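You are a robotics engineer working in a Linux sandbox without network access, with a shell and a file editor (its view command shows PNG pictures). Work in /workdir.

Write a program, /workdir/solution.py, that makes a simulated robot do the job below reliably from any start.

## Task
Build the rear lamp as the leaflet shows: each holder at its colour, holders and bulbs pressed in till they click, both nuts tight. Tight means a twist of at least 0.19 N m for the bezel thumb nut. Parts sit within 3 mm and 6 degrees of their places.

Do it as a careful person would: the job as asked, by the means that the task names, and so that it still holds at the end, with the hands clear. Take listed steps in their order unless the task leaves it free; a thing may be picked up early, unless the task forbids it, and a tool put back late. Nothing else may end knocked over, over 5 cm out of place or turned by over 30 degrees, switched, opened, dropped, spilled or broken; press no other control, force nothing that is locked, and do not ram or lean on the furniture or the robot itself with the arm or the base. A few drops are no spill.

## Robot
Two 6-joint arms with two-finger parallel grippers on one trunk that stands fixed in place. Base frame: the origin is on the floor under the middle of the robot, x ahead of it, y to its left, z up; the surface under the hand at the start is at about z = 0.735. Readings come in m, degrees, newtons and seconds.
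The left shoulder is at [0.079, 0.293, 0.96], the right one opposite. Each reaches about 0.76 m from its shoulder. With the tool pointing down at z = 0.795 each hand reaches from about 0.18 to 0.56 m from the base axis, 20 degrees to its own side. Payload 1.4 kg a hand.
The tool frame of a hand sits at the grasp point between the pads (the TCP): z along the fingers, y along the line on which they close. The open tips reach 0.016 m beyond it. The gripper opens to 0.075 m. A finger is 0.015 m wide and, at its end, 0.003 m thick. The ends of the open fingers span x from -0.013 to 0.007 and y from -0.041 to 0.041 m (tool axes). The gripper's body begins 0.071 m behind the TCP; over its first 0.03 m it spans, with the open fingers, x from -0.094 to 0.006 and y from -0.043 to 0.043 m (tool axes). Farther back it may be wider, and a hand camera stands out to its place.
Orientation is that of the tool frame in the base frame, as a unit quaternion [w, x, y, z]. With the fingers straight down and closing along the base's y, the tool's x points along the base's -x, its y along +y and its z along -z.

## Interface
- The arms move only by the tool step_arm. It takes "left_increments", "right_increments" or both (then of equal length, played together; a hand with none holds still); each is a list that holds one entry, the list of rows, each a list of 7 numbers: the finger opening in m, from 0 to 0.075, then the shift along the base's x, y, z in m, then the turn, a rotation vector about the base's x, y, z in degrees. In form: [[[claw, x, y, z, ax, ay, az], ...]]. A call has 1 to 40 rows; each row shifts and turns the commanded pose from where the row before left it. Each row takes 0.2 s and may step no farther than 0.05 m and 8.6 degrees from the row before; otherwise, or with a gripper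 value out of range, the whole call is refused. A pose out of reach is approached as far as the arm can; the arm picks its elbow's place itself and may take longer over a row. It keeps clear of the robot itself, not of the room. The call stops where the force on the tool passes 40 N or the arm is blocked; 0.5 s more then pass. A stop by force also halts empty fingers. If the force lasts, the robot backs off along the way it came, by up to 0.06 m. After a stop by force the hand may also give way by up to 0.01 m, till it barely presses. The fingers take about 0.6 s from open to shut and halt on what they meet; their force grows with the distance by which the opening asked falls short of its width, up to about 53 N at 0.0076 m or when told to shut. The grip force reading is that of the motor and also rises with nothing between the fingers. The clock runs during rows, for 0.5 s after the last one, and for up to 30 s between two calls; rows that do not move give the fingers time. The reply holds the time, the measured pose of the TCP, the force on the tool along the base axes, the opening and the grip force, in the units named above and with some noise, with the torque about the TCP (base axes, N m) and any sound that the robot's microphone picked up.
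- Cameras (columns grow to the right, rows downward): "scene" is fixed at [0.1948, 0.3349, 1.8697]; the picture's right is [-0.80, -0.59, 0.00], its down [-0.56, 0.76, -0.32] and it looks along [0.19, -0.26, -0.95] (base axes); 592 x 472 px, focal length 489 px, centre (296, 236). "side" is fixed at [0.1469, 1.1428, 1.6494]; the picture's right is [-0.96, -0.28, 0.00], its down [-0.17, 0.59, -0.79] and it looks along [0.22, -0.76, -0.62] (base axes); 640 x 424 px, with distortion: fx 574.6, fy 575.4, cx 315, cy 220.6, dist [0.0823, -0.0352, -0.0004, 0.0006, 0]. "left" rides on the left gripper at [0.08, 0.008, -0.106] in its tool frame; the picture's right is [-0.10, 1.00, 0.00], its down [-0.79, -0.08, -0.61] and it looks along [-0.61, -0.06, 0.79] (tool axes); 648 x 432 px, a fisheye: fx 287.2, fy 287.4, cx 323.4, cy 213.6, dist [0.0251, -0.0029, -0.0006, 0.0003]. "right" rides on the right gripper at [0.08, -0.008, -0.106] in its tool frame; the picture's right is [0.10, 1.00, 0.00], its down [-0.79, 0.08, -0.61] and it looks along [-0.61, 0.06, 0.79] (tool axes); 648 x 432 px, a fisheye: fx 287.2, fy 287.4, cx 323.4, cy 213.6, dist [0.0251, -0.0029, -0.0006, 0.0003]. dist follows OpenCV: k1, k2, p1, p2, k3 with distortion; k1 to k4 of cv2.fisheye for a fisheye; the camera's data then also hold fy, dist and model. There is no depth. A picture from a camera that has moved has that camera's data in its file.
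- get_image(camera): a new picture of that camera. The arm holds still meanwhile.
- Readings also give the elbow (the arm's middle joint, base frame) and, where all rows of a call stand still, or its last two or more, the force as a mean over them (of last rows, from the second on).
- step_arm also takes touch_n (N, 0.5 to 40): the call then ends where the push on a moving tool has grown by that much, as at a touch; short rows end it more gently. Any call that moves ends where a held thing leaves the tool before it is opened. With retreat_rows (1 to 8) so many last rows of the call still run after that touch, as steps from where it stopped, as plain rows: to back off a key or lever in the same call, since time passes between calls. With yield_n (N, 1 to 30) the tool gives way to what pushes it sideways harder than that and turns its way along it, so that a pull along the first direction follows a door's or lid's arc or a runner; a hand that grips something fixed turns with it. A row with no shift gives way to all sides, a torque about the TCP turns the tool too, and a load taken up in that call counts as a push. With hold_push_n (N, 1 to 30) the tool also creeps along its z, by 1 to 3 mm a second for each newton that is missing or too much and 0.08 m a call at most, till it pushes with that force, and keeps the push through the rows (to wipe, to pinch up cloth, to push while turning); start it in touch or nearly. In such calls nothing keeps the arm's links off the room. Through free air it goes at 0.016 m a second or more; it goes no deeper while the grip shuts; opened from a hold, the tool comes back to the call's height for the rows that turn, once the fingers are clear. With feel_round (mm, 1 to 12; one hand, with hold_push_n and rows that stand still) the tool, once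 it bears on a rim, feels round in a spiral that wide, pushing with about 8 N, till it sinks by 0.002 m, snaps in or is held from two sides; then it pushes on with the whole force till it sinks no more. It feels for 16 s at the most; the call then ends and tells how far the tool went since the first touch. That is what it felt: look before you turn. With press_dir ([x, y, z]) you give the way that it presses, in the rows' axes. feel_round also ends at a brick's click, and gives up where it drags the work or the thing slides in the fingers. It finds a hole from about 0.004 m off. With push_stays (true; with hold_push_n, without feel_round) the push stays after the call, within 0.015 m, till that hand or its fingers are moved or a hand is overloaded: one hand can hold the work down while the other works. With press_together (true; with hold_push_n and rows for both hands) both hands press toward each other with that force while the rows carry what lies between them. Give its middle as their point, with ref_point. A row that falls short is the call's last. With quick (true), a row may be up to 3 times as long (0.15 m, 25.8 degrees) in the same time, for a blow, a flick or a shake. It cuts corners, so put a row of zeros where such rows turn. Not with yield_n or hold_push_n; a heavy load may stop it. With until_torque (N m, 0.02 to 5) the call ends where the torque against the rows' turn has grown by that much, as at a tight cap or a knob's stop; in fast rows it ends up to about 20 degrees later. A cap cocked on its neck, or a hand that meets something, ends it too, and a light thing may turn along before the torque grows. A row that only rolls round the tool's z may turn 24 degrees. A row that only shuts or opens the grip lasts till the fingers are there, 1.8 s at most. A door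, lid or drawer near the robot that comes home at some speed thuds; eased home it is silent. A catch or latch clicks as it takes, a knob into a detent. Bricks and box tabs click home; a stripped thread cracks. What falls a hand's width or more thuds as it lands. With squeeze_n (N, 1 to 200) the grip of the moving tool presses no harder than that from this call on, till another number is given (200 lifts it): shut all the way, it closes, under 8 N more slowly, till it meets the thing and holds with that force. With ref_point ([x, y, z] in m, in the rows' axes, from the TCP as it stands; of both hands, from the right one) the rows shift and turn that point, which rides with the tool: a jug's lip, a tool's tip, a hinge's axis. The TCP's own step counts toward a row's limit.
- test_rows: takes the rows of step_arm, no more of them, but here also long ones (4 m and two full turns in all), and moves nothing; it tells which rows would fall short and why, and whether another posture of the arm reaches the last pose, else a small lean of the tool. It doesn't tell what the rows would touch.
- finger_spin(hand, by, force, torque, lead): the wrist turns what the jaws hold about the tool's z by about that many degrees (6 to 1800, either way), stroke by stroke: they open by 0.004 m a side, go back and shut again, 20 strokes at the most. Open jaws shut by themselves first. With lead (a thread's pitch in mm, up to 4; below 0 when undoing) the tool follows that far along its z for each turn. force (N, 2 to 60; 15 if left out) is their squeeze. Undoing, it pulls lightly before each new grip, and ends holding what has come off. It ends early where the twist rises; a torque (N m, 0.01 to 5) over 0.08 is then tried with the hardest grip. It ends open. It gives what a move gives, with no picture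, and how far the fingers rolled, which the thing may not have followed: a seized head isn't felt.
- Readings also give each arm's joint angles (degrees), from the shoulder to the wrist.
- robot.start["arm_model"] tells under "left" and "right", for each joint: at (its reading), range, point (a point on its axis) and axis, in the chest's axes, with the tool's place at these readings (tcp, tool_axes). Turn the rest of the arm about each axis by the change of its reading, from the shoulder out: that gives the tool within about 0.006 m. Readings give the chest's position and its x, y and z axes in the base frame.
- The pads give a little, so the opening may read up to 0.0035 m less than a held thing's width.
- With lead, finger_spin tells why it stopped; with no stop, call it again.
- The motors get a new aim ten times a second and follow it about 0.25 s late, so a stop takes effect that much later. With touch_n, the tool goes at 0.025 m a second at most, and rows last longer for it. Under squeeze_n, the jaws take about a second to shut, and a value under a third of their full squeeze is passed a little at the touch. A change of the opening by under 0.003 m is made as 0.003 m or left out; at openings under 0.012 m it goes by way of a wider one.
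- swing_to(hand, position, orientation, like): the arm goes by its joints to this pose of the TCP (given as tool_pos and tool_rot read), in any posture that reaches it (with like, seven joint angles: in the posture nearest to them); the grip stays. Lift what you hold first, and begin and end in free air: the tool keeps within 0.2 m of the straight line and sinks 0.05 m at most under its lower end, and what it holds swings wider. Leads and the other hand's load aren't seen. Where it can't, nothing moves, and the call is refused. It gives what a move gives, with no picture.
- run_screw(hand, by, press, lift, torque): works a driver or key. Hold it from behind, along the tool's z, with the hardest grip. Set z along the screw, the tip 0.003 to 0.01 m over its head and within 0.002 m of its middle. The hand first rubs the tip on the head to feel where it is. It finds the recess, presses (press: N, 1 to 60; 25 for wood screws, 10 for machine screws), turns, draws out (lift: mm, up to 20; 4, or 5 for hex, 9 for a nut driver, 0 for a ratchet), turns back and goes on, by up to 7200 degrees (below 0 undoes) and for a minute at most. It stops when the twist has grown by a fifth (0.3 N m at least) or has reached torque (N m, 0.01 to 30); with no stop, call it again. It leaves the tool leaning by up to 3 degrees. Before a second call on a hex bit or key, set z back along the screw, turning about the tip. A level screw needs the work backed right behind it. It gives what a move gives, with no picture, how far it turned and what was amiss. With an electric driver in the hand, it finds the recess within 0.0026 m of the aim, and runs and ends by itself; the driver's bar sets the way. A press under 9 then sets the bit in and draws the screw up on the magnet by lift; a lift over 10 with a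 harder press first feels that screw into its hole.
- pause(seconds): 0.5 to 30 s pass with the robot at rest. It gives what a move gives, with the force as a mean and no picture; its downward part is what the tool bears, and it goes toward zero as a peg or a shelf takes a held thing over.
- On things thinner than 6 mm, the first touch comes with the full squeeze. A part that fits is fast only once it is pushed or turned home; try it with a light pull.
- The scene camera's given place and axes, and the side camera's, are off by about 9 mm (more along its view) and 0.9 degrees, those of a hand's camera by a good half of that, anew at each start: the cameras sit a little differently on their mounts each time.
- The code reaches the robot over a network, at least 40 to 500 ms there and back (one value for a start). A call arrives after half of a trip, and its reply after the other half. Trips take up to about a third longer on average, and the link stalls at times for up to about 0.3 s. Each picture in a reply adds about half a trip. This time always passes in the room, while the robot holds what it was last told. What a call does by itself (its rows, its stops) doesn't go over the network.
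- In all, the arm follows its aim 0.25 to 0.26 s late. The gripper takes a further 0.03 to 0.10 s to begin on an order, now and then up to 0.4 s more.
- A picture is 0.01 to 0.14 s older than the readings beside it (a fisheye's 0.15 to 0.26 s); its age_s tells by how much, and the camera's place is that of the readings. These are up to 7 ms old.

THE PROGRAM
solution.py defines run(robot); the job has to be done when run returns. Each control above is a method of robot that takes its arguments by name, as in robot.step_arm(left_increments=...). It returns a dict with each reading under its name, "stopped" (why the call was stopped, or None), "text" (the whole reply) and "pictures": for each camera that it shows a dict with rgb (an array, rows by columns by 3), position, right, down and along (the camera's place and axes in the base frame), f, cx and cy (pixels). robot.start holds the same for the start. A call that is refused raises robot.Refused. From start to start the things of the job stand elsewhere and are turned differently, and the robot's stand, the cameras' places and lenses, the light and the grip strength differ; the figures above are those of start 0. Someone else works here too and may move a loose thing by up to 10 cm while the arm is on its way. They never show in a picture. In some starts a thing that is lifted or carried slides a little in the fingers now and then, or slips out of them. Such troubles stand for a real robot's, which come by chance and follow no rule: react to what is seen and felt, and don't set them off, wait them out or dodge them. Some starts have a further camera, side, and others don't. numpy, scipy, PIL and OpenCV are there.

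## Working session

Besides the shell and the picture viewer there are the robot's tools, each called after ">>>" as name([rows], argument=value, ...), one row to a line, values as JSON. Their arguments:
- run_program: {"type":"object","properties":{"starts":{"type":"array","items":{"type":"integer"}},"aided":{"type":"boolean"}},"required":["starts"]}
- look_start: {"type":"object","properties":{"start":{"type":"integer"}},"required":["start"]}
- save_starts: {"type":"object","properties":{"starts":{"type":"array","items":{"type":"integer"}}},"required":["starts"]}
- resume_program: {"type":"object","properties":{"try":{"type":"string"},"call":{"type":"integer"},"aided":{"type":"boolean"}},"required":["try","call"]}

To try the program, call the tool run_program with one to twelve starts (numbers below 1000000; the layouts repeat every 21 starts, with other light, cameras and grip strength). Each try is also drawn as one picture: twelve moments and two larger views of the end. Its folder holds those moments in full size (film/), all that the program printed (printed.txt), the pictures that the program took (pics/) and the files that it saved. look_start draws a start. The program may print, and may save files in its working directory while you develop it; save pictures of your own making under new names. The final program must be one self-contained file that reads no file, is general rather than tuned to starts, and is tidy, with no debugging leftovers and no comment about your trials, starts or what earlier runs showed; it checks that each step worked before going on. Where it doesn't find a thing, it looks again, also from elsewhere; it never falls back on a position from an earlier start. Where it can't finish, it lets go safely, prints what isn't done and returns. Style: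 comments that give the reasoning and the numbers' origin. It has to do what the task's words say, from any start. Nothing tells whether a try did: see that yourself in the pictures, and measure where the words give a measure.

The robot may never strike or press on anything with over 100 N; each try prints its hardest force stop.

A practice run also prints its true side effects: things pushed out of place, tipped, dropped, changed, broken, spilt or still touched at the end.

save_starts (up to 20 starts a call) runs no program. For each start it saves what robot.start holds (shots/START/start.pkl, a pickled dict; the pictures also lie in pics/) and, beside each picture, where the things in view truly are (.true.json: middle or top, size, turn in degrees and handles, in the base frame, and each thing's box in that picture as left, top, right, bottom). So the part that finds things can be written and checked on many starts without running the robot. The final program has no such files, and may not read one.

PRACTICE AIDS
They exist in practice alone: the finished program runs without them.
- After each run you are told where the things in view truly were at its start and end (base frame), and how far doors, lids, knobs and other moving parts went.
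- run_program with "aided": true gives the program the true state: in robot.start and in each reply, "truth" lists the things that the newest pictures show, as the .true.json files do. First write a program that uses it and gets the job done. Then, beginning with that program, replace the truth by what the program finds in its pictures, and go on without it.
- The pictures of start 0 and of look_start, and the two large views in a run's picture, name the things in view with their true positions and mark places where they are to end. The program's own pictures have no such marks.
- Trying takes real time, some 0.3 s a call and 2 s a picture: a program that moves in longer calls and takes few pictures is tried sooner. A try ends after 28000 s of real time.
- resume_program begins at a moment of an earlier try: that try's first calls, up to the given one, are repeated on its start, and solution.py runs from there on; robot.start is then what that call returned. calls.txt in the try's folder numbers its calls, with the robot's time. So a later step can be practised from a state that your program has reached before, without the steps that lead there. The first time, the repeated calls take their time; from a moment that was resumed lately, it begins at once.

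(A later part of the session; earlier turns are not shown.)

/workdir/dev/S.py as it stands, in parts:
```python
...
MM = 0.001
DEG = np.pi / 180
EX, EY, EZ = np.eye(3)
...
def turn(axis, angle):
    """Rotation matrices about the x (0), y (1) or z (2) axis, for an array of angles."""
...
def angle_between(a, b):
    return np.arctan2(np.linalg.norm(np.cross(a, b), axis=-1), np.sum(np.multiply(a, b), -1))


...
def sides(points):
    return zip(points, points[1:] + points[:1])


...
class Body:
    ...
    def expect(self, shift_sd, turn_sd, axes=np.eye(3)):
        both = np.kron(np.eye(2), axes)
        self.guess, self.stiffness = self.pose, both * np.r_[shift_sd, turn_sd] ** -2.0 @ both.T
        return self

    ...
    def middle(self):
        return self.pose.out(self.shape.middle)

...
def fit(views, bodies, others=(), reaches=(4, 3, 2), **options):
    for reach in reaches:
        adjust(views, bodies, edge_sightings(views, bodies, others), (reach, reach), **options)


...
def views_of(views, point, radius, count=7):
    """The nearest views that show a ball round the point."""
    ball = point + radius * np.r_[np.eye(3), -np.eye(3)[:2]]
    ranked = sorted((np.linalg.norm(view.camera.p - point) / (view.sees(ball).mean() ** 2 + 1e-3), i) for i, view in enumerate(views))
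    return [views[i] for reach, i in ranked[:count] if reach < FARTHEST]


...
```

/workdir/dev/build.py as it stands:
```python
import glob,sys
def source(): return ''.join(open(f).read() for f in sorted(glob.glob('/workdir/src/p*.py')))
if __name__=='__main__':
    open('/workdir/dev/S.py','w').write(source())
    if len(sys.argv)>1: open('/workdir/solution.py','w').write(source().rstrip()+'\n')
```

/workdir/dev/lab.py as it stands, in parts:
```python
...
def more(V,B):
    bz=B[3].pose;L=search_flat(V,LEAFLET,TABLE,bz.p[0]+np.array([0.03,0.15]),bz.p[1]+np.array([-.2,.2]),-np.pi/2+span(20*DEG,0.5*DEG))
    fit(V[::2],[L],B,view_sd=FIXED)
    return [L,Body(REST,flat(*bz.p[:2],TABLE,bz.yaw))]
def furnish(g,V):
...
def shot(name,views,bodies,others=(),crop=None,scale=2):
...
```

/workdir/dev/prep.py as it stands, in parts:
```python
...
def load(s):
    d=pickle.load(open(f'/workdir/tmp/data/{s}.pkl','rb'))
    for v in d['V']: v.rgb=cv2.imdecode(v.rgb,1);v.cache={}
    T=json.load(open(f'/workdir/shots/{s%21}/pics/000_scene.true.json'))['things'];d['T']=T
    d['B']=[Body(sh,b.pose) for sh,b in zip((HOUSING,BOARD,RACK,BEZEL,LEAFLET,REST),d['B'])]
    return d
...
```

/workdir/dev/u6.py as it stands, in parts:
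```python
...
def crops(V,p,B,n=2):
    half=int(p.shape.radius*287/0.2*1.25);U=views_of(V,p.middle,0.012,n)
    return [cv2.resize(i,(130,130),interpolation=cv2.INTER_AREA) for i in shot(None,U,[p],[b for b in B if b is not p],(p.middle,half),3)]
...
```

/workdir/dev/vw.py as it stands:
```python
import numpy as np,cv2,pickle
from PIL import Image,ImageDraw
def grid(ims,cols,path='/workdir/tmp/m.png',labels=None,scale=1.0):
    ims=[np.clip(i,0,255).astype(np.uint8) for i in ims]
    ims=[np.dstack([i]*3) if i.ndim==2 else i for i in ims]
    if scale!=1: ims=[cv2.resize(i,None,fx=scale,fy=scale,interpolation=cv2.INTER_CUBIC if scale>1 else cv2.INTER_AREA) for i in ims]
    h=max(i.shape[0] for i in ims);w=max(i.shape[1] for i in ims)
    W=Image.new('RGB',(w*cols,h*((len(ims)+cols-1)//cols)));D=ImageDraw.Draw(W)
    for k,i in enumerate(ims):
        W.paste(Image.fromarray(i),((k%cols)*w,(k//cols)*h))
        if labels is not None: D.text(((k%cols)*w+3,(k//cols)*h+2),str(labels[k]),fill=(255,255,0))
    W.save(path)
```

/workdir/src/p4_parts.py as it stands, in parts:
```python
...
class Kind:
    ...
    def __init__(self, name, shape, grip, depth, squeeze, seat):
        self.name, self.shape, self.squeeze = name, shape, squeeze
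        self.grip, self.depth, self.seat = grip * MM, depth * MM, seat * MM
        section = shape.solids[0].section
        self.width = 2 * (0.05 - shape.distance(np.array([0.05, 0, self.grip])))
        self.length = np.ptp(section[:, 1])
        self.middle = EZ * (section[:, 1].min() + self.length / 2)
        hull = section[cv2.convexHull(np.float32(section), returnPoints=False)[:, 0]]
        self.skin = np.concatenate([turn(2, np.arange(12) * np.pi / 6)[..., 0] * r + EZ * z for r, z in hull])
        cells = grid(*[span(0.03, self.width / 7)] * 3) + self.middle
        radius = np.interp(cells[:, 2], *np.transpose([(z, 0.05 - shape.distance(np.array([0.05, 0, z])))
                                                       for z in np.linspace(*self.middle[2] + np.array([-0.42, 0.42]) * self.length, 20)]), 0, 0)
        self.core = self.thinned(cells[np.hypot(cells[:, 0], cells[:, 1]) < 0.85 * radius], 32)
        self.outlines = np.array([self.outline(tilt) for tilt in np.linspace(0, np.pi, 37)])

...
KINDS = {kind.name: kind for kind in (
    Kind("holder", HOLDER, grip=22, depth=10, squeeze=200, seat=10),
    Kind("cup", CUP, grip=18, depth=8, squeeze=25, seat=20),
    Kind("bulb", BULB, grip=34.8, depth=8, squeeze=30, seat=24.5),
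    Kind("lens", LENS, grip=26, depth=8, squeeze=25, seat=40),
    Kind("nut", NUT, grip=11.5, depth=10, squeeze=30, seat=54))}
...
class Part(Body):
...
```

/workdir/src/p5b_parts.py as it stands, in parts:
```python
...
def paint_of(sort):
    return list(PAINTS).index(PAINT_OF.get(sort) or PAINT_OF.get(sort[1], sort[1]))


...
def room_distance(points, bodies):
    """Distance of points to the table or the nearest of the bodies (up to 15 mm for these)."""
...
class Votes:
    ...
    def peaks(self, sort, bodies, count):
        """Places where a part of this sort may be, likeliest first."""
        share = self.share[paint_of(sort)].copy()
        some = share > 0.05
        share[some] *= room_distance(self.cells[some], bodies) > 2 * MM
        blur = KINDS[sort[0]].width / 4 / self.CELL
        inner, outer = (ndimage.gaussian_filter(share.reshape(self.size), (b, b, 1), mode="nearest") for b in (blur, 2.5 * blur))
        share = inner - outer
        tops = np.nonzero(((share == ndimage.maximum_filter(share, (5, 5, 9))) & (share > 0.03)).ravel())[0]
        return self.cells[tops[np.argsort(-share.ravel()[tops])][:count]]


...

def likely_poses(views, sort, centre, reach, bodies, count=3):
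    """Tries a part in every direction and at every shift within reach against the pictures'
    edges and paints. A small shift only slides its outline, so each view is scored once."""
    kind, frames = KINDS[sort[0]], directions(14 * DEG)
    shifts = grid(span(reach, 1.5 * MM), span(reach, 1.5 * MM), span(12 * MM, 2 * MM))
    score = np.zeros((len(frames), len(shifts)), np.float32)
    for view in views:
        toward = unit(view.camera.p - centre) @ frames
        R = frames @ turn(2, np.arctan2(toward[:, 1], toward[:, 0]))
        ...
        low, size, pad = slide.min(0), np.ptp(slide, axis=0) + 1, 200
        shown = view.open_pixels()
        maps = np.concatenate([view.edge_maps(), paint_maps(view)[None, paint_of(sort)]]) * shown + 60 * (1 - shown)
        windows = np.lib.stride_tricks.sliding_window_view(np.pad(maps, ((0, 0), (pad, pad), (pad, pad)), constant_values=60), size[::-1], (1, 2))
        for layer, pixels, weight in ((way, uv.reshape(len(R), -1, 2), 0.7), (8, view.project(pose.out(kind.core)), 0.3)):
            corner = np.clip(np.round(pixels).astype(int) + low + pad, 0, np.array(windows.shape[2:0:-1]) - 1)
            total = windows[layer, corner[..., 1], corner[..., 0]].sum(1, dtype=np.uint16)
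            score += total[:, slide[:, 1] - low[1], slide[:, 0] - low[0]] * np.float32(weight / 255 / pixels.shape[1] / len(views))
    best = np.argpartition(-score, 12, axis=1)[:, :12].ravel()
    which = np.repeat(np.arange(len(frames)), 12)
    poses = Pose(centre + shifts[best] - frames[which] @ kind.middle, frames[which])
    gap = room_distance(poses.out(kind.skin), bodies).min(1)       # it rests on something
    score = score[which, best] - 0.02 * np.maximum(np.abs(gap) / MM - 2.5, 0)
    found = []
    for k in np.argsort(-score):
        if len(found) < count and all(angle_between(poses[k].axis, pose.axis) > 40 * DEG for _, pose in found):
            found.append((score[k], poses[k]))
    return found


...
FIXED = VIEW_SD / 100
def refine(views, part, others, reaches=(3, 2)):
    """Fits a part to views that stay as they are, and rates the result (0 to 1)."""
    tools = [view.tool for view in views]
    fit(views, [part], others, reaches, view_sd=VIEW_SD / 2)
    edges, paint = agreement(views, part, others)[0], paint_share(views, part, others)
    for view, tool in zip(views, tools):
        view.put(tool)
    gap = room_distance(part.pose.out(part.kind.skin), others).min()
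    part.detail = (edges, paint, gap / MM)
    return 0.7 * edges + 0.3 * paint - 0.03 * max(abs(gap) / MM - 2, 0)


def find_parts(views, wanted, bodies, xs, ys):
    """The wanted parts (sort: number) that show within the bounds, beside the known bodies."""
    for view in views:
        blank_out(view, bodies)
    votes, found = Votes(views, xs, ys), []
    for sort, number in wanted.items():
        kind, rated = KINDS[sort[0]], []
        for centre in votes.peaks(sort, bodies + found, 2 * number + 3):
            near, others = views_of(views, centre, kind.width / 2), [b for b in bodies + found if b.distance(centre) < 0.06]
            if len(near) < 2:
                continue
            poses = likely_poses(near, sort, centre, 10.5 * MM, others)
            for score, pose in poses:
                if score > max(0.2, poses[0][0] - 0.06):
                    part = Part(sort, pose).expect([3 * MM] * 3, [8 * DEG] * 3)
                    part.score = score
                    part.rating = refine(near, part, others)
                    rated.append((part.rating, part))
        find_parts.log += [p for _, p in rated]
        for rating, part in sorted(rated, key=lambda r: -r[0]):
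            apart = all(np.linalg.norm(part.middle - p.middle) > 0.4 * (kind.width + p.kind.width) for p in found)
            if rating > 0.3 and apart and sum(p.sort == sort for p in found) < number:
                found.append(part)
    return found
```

```bash
cd /workdir && cat > dev/sub.py <<'E'
def sub(f,a,b,n=1):
    f='/workdir/'+f;s=open(f).read();assert s.count(a)>=1,(f,a);open(f,'w').write(s.replace(a,b,n))
E
cd dev && python3 - <<'E'
from sub import sub
f='src/p4_parts.py'
sub(f,'''        self.skin = np.concatenate([turn(2, np.arange(12) * np.pi / 6)[..., 0] * r + EZ * z for r, z in hull])
''','''        rings = [ring for a, b in sides(list(section)) for ring in np.linspace(a, b, int(np.linalg.norm(b - a) / (7 * MM)) + 2)[:-1]]
        self.skin = np.concatenate([turn(2, np.arange(12) * np.pi / 6)[..., 0] * r + EZ * z for r, z in rings if r > 0])
''')
sub(f,"        hull = section[cv2.convexHull(np.float32(section), returnPoints=False)[:, 0]]\n","")
f='src/p5b_parts.py'
sub(f,'''        share = self.share[paint_of(sort)].copy()
        some = share > 0.05
        share[some] *= room_distance(self.cells[some], bodies) > 2 * MM
        blur = KINDS[sort[0]].width / 4 / self.CELL
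        inner, outer = (ndimage.gaussian_filter(share.reshape(self.size), (b, b, 1), mode="nearest") for b in (blur, 2.5 * blur))
        share = inner - outer
''','''        kind, share = KINDS[sort[0]], self.share[paint_of(sort)].reshape(self.size)
        blur = kind.width / 4 / self.CELL
        share = ndimage.gaussian_filter(share, (blur, blur, 0)) - ndimage.gaussian_filter(share, (2.5 * blur, 2.5 * blur, 0))
        some = share > 0.02
        height = room_distance(self.cells[some.ravel()], bodies)
        share[some] *= np.exp(-0.5 * ((height - min(kind.width, kind.length) / 2) / (7 * MM)) ** 2)
''')
sub(f,'''def likely_poses(''','''def unrest(kind, poses, bodies):
    """By how much a part at these poses sinks into things, or lacks support to some side."""
    skin = poses.out(kind.skin)
    gap = room_distance(skin, bodies)
    out = (skin - poses.out(kind.middle[None])) @ turn(2, np.arange(8) * np.pi / 4)[..., 0].T
    return np.maximum(-gap.min(-1), np.where(out > -3 * MM, gap[..., None], 1).min(-2).max(-1))


def likely_poses(''')
sub(f,'''    gap = room_distance(poses.out(kind.skin), bodies).min(1)       # it rests on something
    score = score[which, best] - 0.02 * np.maximum(np.abs(gap) / MM - 2.5, 0)
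    found = []
    for k in np.argsort(-score):
        if len(found) < count and all(angle_between(poses[k].axis, pose.axis) > 40 * DEG for _, pose in found):
            found.append((score[k], poses[k]))
    return found
''','''    score = score[which, best] - 0.015 * np.maximum(unrest(kind, poses, bodies) / MM - 2.5, 0)
    score[which == 0] += 0.04                   # upright is usual, and a rack's hole hides the foot
    found = []
    for k in np.argsort(-score):
        if score[k] < max(0.2, score.max() - 0.06) or len(found) == count:
            break
        if all(angle_between(poses[k].axis, pose.axis) > 40 * DEG for pose in found):
            found.append(poses[k])
    return found
''')
sub(f,'''    best = np.argpartition(-score, 12, axis=1)[:, :12].ravel()
    which = np.repeat(np.arange(len(frames)), 12)
''','''    best = np.argpartition(-score, 6, axis=1)[:, :6].ravel()
    which = np.repeat(np.arange(len(frames)), 6)
''')
sub(f,'''    gap = room_distance(part.pose.out(part.kind.skin), others).min()
''','''    gap = unrest(part.kind, part.pose, others)
''')
sub(f,'''            poses = likely_poses(near, sort, centre, 10.5 * MM, others)
            for score, pose in poses:
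                if score > max(0.2, poses[0][0] - 0.06):
                    part = Part(sort, pose).expect([3 * MM] * 3, [8 * DEG] * 3)
                    part.score = score
                    part.rating = refine(near, part, others)
                    rated.append((part.rating, part))
''','''            for pose in likely_poses(near, sort, centre, 15 * MM if sort[0] == "bulb" else 9 * MM, others):
                part = Part(sort, pose).expect([3 * MM] * 3, [6 * DEG] * 3)
                part.rating = refine(near, part, others)
                rated.append((part.rating, part))
''')
sub('dev/lab.py',"    fit(V[::2],[L],B,view_sd=FIXED)\n","    fit(V[::2],[L],B)\n")
E
python3 build.py; python3 prep.py 010 >/dev/null; (python3 u6.py 107 108 109 110 111 > ../tmp/o1 & python3 u6.py 112 113 114 115 116 106 > ../tmp/o2; wait); cat ../tmp/o1 ../tmp/o2 | sed 's/0\././g'
```

```text
== 107 18 49
aml .82/.27 e1,1 | rel .91/.31 e3,0 | rel .90/.31 e2,0 | cll .86/.23 e1,0 | grc .76/.43 e1,0 | grc .75/.43 e1,0 | grc .65/.43 e1,0 | grc .65/.43 e2,7 | orh .73/.62 e1,2 | reh .87/.33 e2,1 | blh .83/.33 e2,-2 | whh .88/.37 t0 | brn .80/.38 t2 | brn .73/.38 t1 | amb .69/.66 e2,2 | clb .64/.51 e2,-0 | clb .60/.51 t2 | clb .59/.51 e3,-8
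== 108 18 47
aml .82/.33 e3,-1 | rel .91/.33 e5,0 | rel .85/.33 e3,1 | cll .84/.18 e3,0 | grc .79/.40 e4,0 | grc .79/.40 e4,0 | grc .79/.40 e3,0 | grc .73/.40 e6,-2 | orh .77/.52 e2,3 | reh .72/.65 e4,0 | blh .68/.38 e4,3 | whh .78/.42 t0 | brn .75/.40 t1 | brn .65/.40 t0 | amb .68/.65 t115 | clb .56/.58 t153 | clb .55/.58 e5,10 | clb .55/.58 t97
== 109 18 47
aml .82/.27 e2,1 | rel .90/.26 e3,1 | rel .82/.26 e1,1 | cll .70/.00 e2,1 | grc .81/.40 e3,0 | grc .79/.40 e3,0 | grc .77/.40 e2,0 | grc .74/.40 e1,1 | orh .87/.26 e2,0 | reh .85/.28 e4,-2 | blh .82/.39 e4,-3 | whh .89/.53 t0 | brn .81/.39 t3 | brn .80/.39 t1 | amb .69/.66 t120 | clb .61/.48 e4,3 | clb .59/.48 t84 | clb .47/.48 t152
== 110 18 47
aml .80/.22 e4,1 | rel .88/.35 e4,-2 | rel .78/.35 e1,-1 | cll .77/.00 e3,1 | grc .81/.39 e3,0 | grc .69/.39 e5,0 | grc .59/.39 e4,3 | grc .52/.39 e5,0 | orh .81/.33 e2,-2 | reh .79/.36 e3,-2 | blh .79/.39 e4,3 | whh .87/.52 t0 | brn .78/.35 t2 | brn .70/.35 t2 | amb .67/.66 e2,2 | clb .59/.59 t81 | clb .59/.59 e3,1 | clb .45/.59 t167
== 111 18 50
aml .84/.26 e3,0 | rel .87/.31 e3,1 | rel .86/.31 e3,0 | cll .82/.33 e3,1 | grc .78/.36 e3,0 | grc .74/.36 e2,0 | grc .55/.36 e4,0 | grc .46/.36 e9,2 | orh .71/.34 e2,0 | reh .81/.44 e4,0 | blh .82/.39 e5,-2 | whh .87/.51 t1 | brn .49/.35 t123 | brn .45/.35 t154 | amb .70/.68 t119 | clb .43/.48 t152 | clb .39/.48 t124 | clb .32/.48 t166
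== 112 16 49
aml .77/.22 e0,1 | rel .83/.67 e1,1 | rel .71/.67 e1,0 | cll .74/.42 e2,1 | grc .81/.44 e2,-1 | grc .78/.44 e1,0 | grc .56/.44 e2,2 | grc .46/.44 e7,1 | orh .73/.30 e2,3 | reh .80/.65 e2,-2 | blh .79/.41 e2,-1 | whh .86/.56 t0 | brn .87/.54 t2 | brn .81/.54 t9 | amb .67/.65 t127 | clb .62/.55 e2,1
== 113 18 47
aml .77/.36 e5,-1 | rel .84/.34 e3,1 | rel .71/.34 e5,-0 | cll .79/.19 e4,0 | grc .81/.40 e6,0 | grc .78/.40 e3,0 | grc .78/.40 e5,0 | grc .75/.40 e3,0 | orh .85/.32 e3,1 | reh .91/.62 e4,0 | blh .85/.45 e5,1 | whh .87/.40 t88 | brn .81/.52 t1 | brn .78/.52 t2 | amb .73/.72 t119 | clb .63/.52 e4,2 | clb .56/.52 e6,14 | clb .51/.52 t82
== 114 18 47
aml .87/.22 e1,0 | rel .87/.31 e1,1 | rel .72/.31 e7,1 | cll .89/.24 e2,1 | grc .78/.39 e1,0 | grc .76/.39 e1,0 | grc .75/.39 e1,0 | grc .64/.39 e4,0 | orh .88/.34 e1,1 | reh .88/.48 e1,1 | blh .83/.41 e1,3 | whh .85/.48 t0 | brn .52/.37 t1 | brn .45/.37 t0 | amb .69/.67 t120 | clb .47/.49 t154 | clb .46/.49 t83 | clb .40/.49 t126
== 115 17 46
aml .86/.30 e1,0 | rel .92/.43 e1,0 | rel .85/.43 e0,0 | cll .83/.37 e2,0 | grc .74/.44 e1,0 | grc .73/.44 e2,0 | grc .65/.44 e2,0 | grc .62/.44 e3,1 | orh .71/.39 e1,-5 | reh .79/.40 e1,1 | blh .92/.40 e1,1 | whh .91/.56 t0 | brn .85/.43 t3 | brn .66/.43 t55 | amb .67/.66 t124 | clb .58/.61 e2,-0 | clb .53/.61 t154
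== 116 17 46
aml .82/.26 e1,1 | rel .88/.36 e3,1 | rel .82/.36 e1,-0 | cll .73/.00 e1,1 | grc .82/.42 e1,-1 | grc .82/.42 e1,0 | grc .71/.42 e2,0 | grc .59/.42 e2,1 | orh .82/.35 e1,-1 | reh .78/.53 e1,-2 | blh .78/.40 e1,1 | whh .87/.51 t1 | brn .68/.34 t3 | brn .52/.34 t26 | amb .70/.69 t69 | clb .52/.52 e2,-1 | clb .45/.52 t154
== 106 18 31
aml .83/.19 e1,0 | rel .88/.35 e0,0 | rel .82/.35 e1,0 | cll .85/.25 e2,1 | grc .75/.36 e2,0 | grc .61/.36 e2,0 | grc .49/.36 e10,1 | grc .37/.36 t83 | orh .62/.24 e3,-5 | reh .86/.35 e1,-0 | blh .84/.40 e1,-1 | whh .90/.47 t0 | brn .69/.40 t44 | brn .68/.40 t1 | amb .82/.80 t114 | clb .68/.50 t81 | clb .67/.50 e1,2 | clb .58/.50 e3,0
```

```bash
cd /workdir/dev && cat > u9.py <<'E'
from prep import *
import vw
ims=[]
for s in (111,106):
    d=load(s);V=d['V'];B=d['B'];b=B[2 if s==111 else 1];print(b.pose.p,b.pose.yaw/DEG,[a.error/sc for a in d['g'].arms.values()])
    U=views_of(V,b.middle,0.08,6)[::3];ims+=[i[:600] for i in shot(None,U,[b],B,scale=1.15)]
vw.grid(ims,2)
E
python3 u9.py
```

```text
[ 0.52 -0.3   0.73] -90.46673019127267 [array([-0.11, -0.39,  0.05,  2.05, -1.25, -0.28,  0.13,  0.2 , -4.61, -0.07, -0.65,  0.06,  0.04,  0.26,  0.3 ]), array([-0.  , -0.38, -0.26,  3.97, -2.48, -3.45,  0.77,  1.37, -6.99,  0.23, -1.01,  0.1 ,  0.04,  0.4 ,  0.27])]
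[0.53 0.43 0.73] -89.98235657779466 [array([ 0.03, -0.18,  0.04,  1.49,  0.2 ,  1.64,  0.87, -1.93, -4.05,  0.07, -0.77,  0.05,  0.03,  0.2 ,  0.31]), array([ 0.11,  0.36, -0.48,  1.25, -0.57,  2.47, -1.96,  1.37, -3.43,  0.01, -0.89,  0.04,  0.03,  0.23,  0.29])]
```

View /workdir/tmp/m.png

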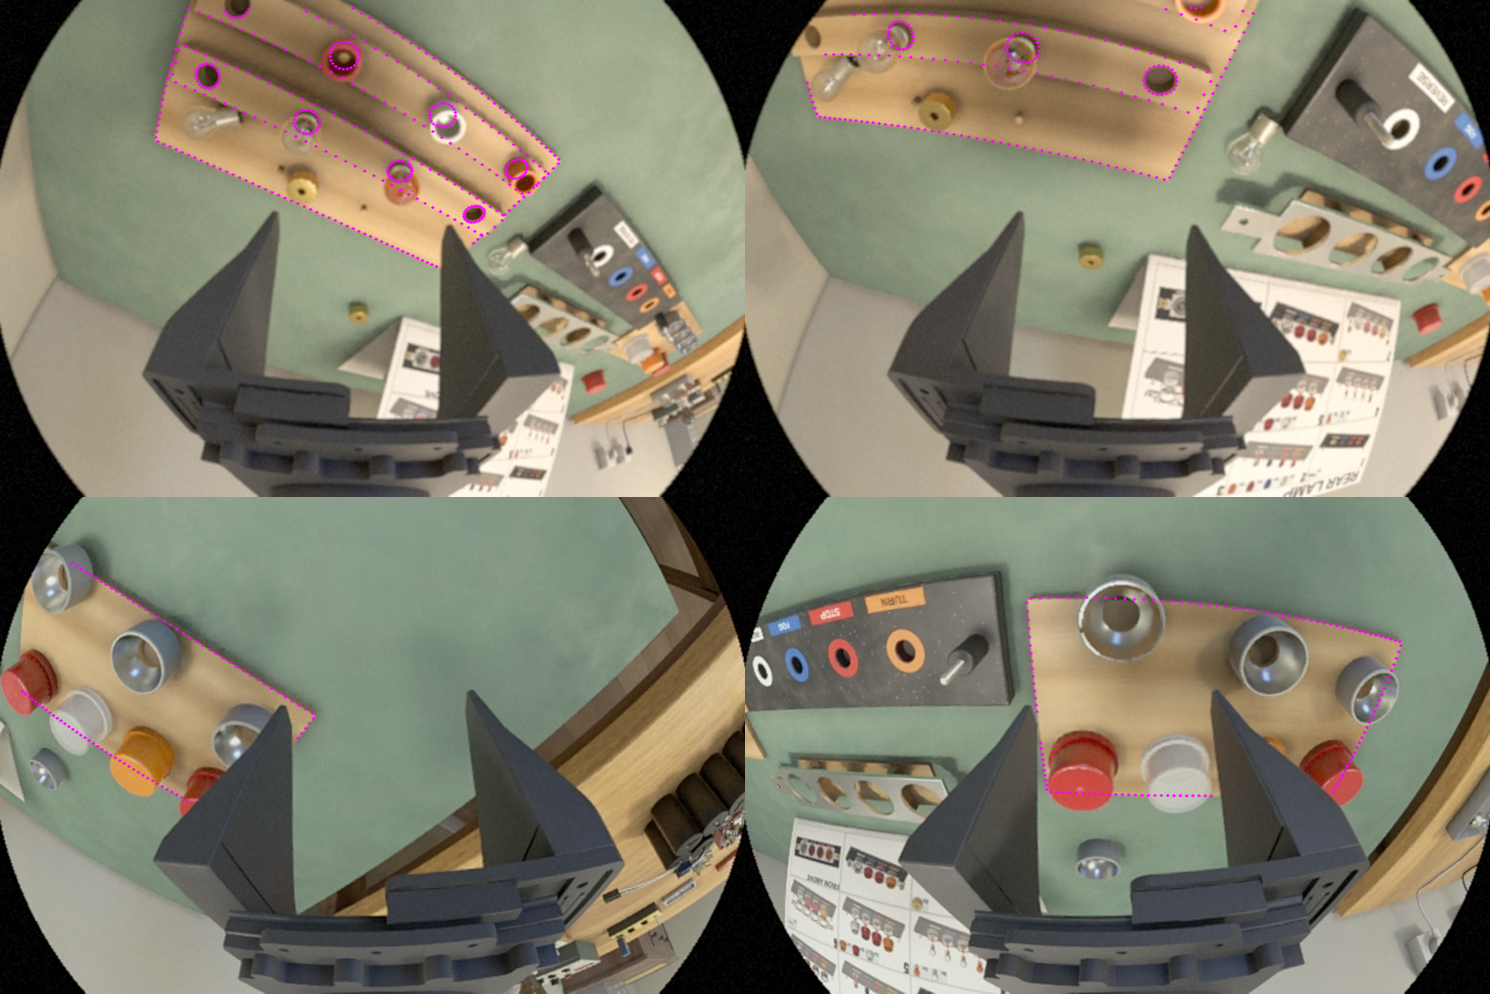

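```bash
cd /workdir/dev && cat > u10.py <<'E'
from u6 import *
ims=[];lab=[]
for a in sys.argv[1:]:
    s,ks=a.split(':');d=load(int(s));F,log=pickle.load(open(f'../tmp/data/F{s}.pkl','rb'))
    for p in F:
        if p.sort[0] in ks.split(',') or f'{p.sort[1][:2]}{p.sort[0][0]}' in ks.split(','):
            p.shape=KINDS[p.sort[0]].shape;c=crops(d['V'],p,d['B']+F,4);ims+=c+[c[0]*0]*(4-len(c));lab+=[f'{s} {p.rating:.2f}',np.round(p.detail,2),'','']
vw.grid(ims,12,labels=lab)
E
python3 u10.py 111:bulb,nut,cup 106:cup,nut 112:bulb 115:bulb,nut
```

```text
(no output)
```

View /workdir/tmp/m.png

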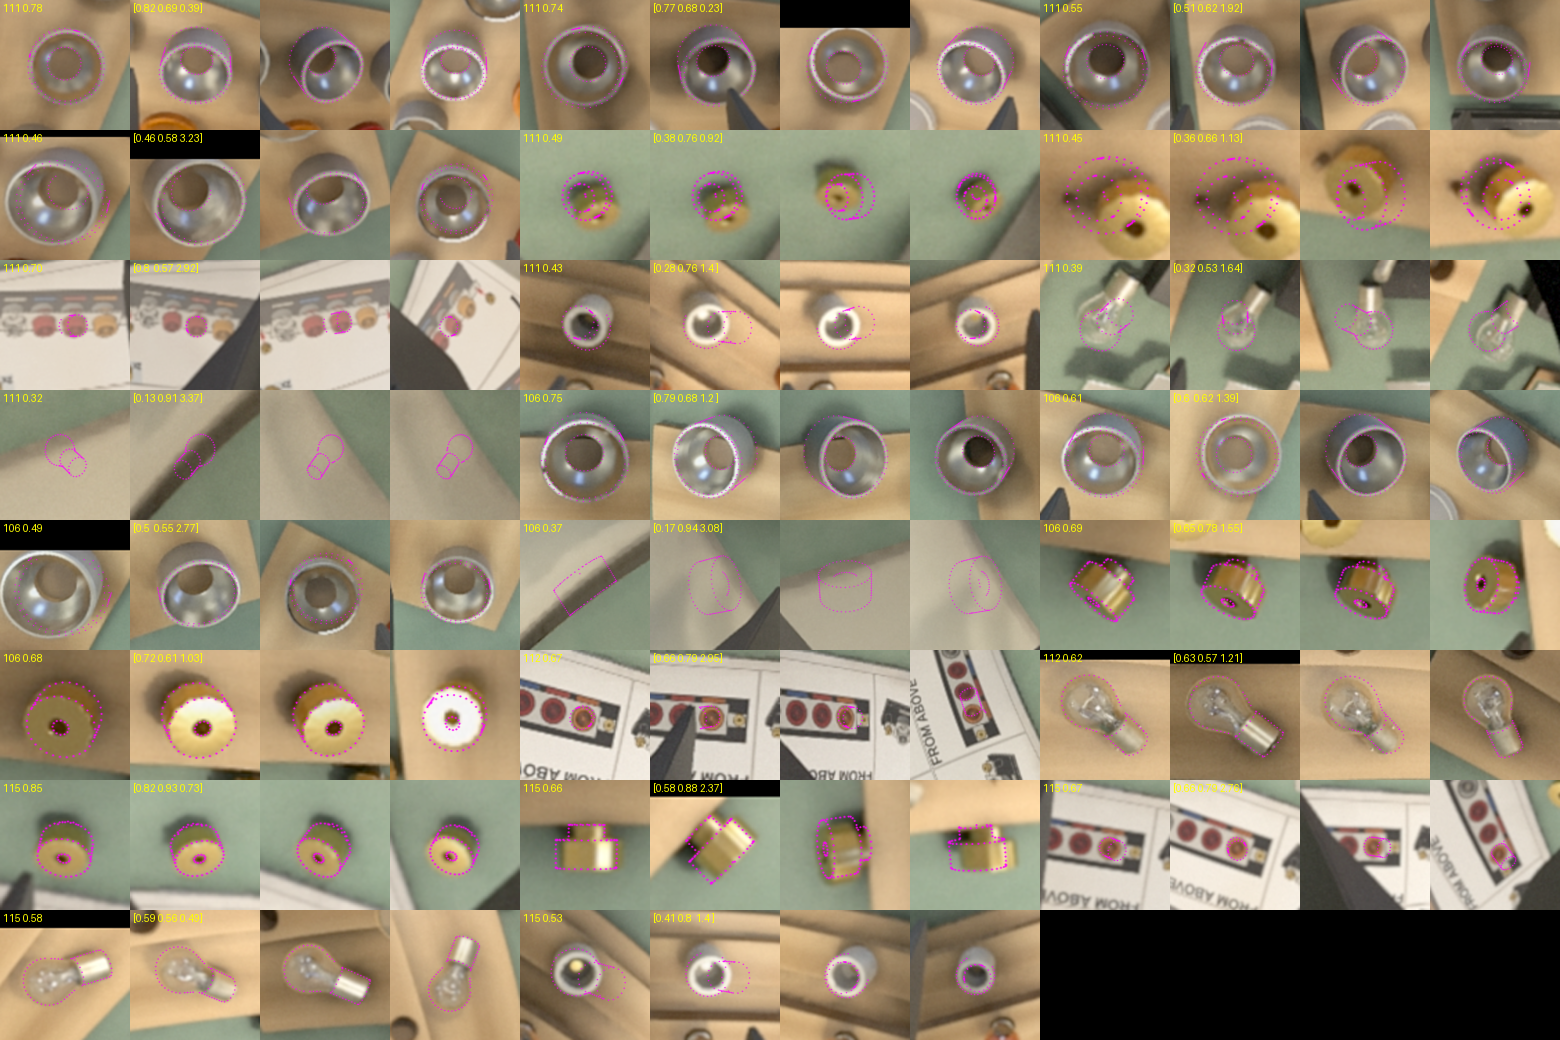

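```bash
cd /workdir && wc -l src/* dev/*.py && ls runs
```

```text
   235 src/p1_arm.py
   228 src/p2_view.py
   260 src/p3_shape.py
   132 src/p4_parts.py
   115 src/p5_find.py
   173 src/p5b_parts.py
   111 src/p6_rig.py
  1254 dev/S.py
   560 dev/S2.py
    49 dev/ba0.py
    32 dev/ba1.py
    32 dev/ba2.py
     5 dev/build.py
    36 dev/cam.py
     3 dev/cat.py
    13 dev/collect.py
    91 dev/dims.py
    50 dev/dims2.py
    15 dev/edge.py
    26 dev/f0.py
    51 dev/f1.py
    18 dev/k0.py
    21 dev/k1.py
    51 dev/kin.py
   108 dev/lab.py
    24 dev/mos.py
    29 dev/plan_survey.py
    20 dev/prep.py
    44 dev/rob0.py
     2 dev/sub.py
    16 dev/t1.py
     7 dev/t10.py
    25 dev/t2.py
    14 dev/t3.py
    15 dev/t4.py
    28 dev/t5.py
    21 dev/t6.py
    18 dev/t7.py
    20 dev/t8.py
    30 dev/t9.py
     7 dev/u0.py
    17 dev/u1.py
     8 dev/u10.py
    15 dev/u2.py
     7 dev/u3.py
     7 dev/u4.py
    21 dev/u5.py
    18 dev/u6.py
     9 dev/u7.py
    15 dev/u8.py
     7 dev/u9.py
    12 dev/vw.py
  4125 total
002_start20
004_start0
005_start0
005_start13
006_start13
007_start0
008_start0
009_start0
010_start106
010_start107
010_start108
010_start109
010_start110
010_start111
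010_start112
010_start113
010_start114
010_start115
010_start116
```

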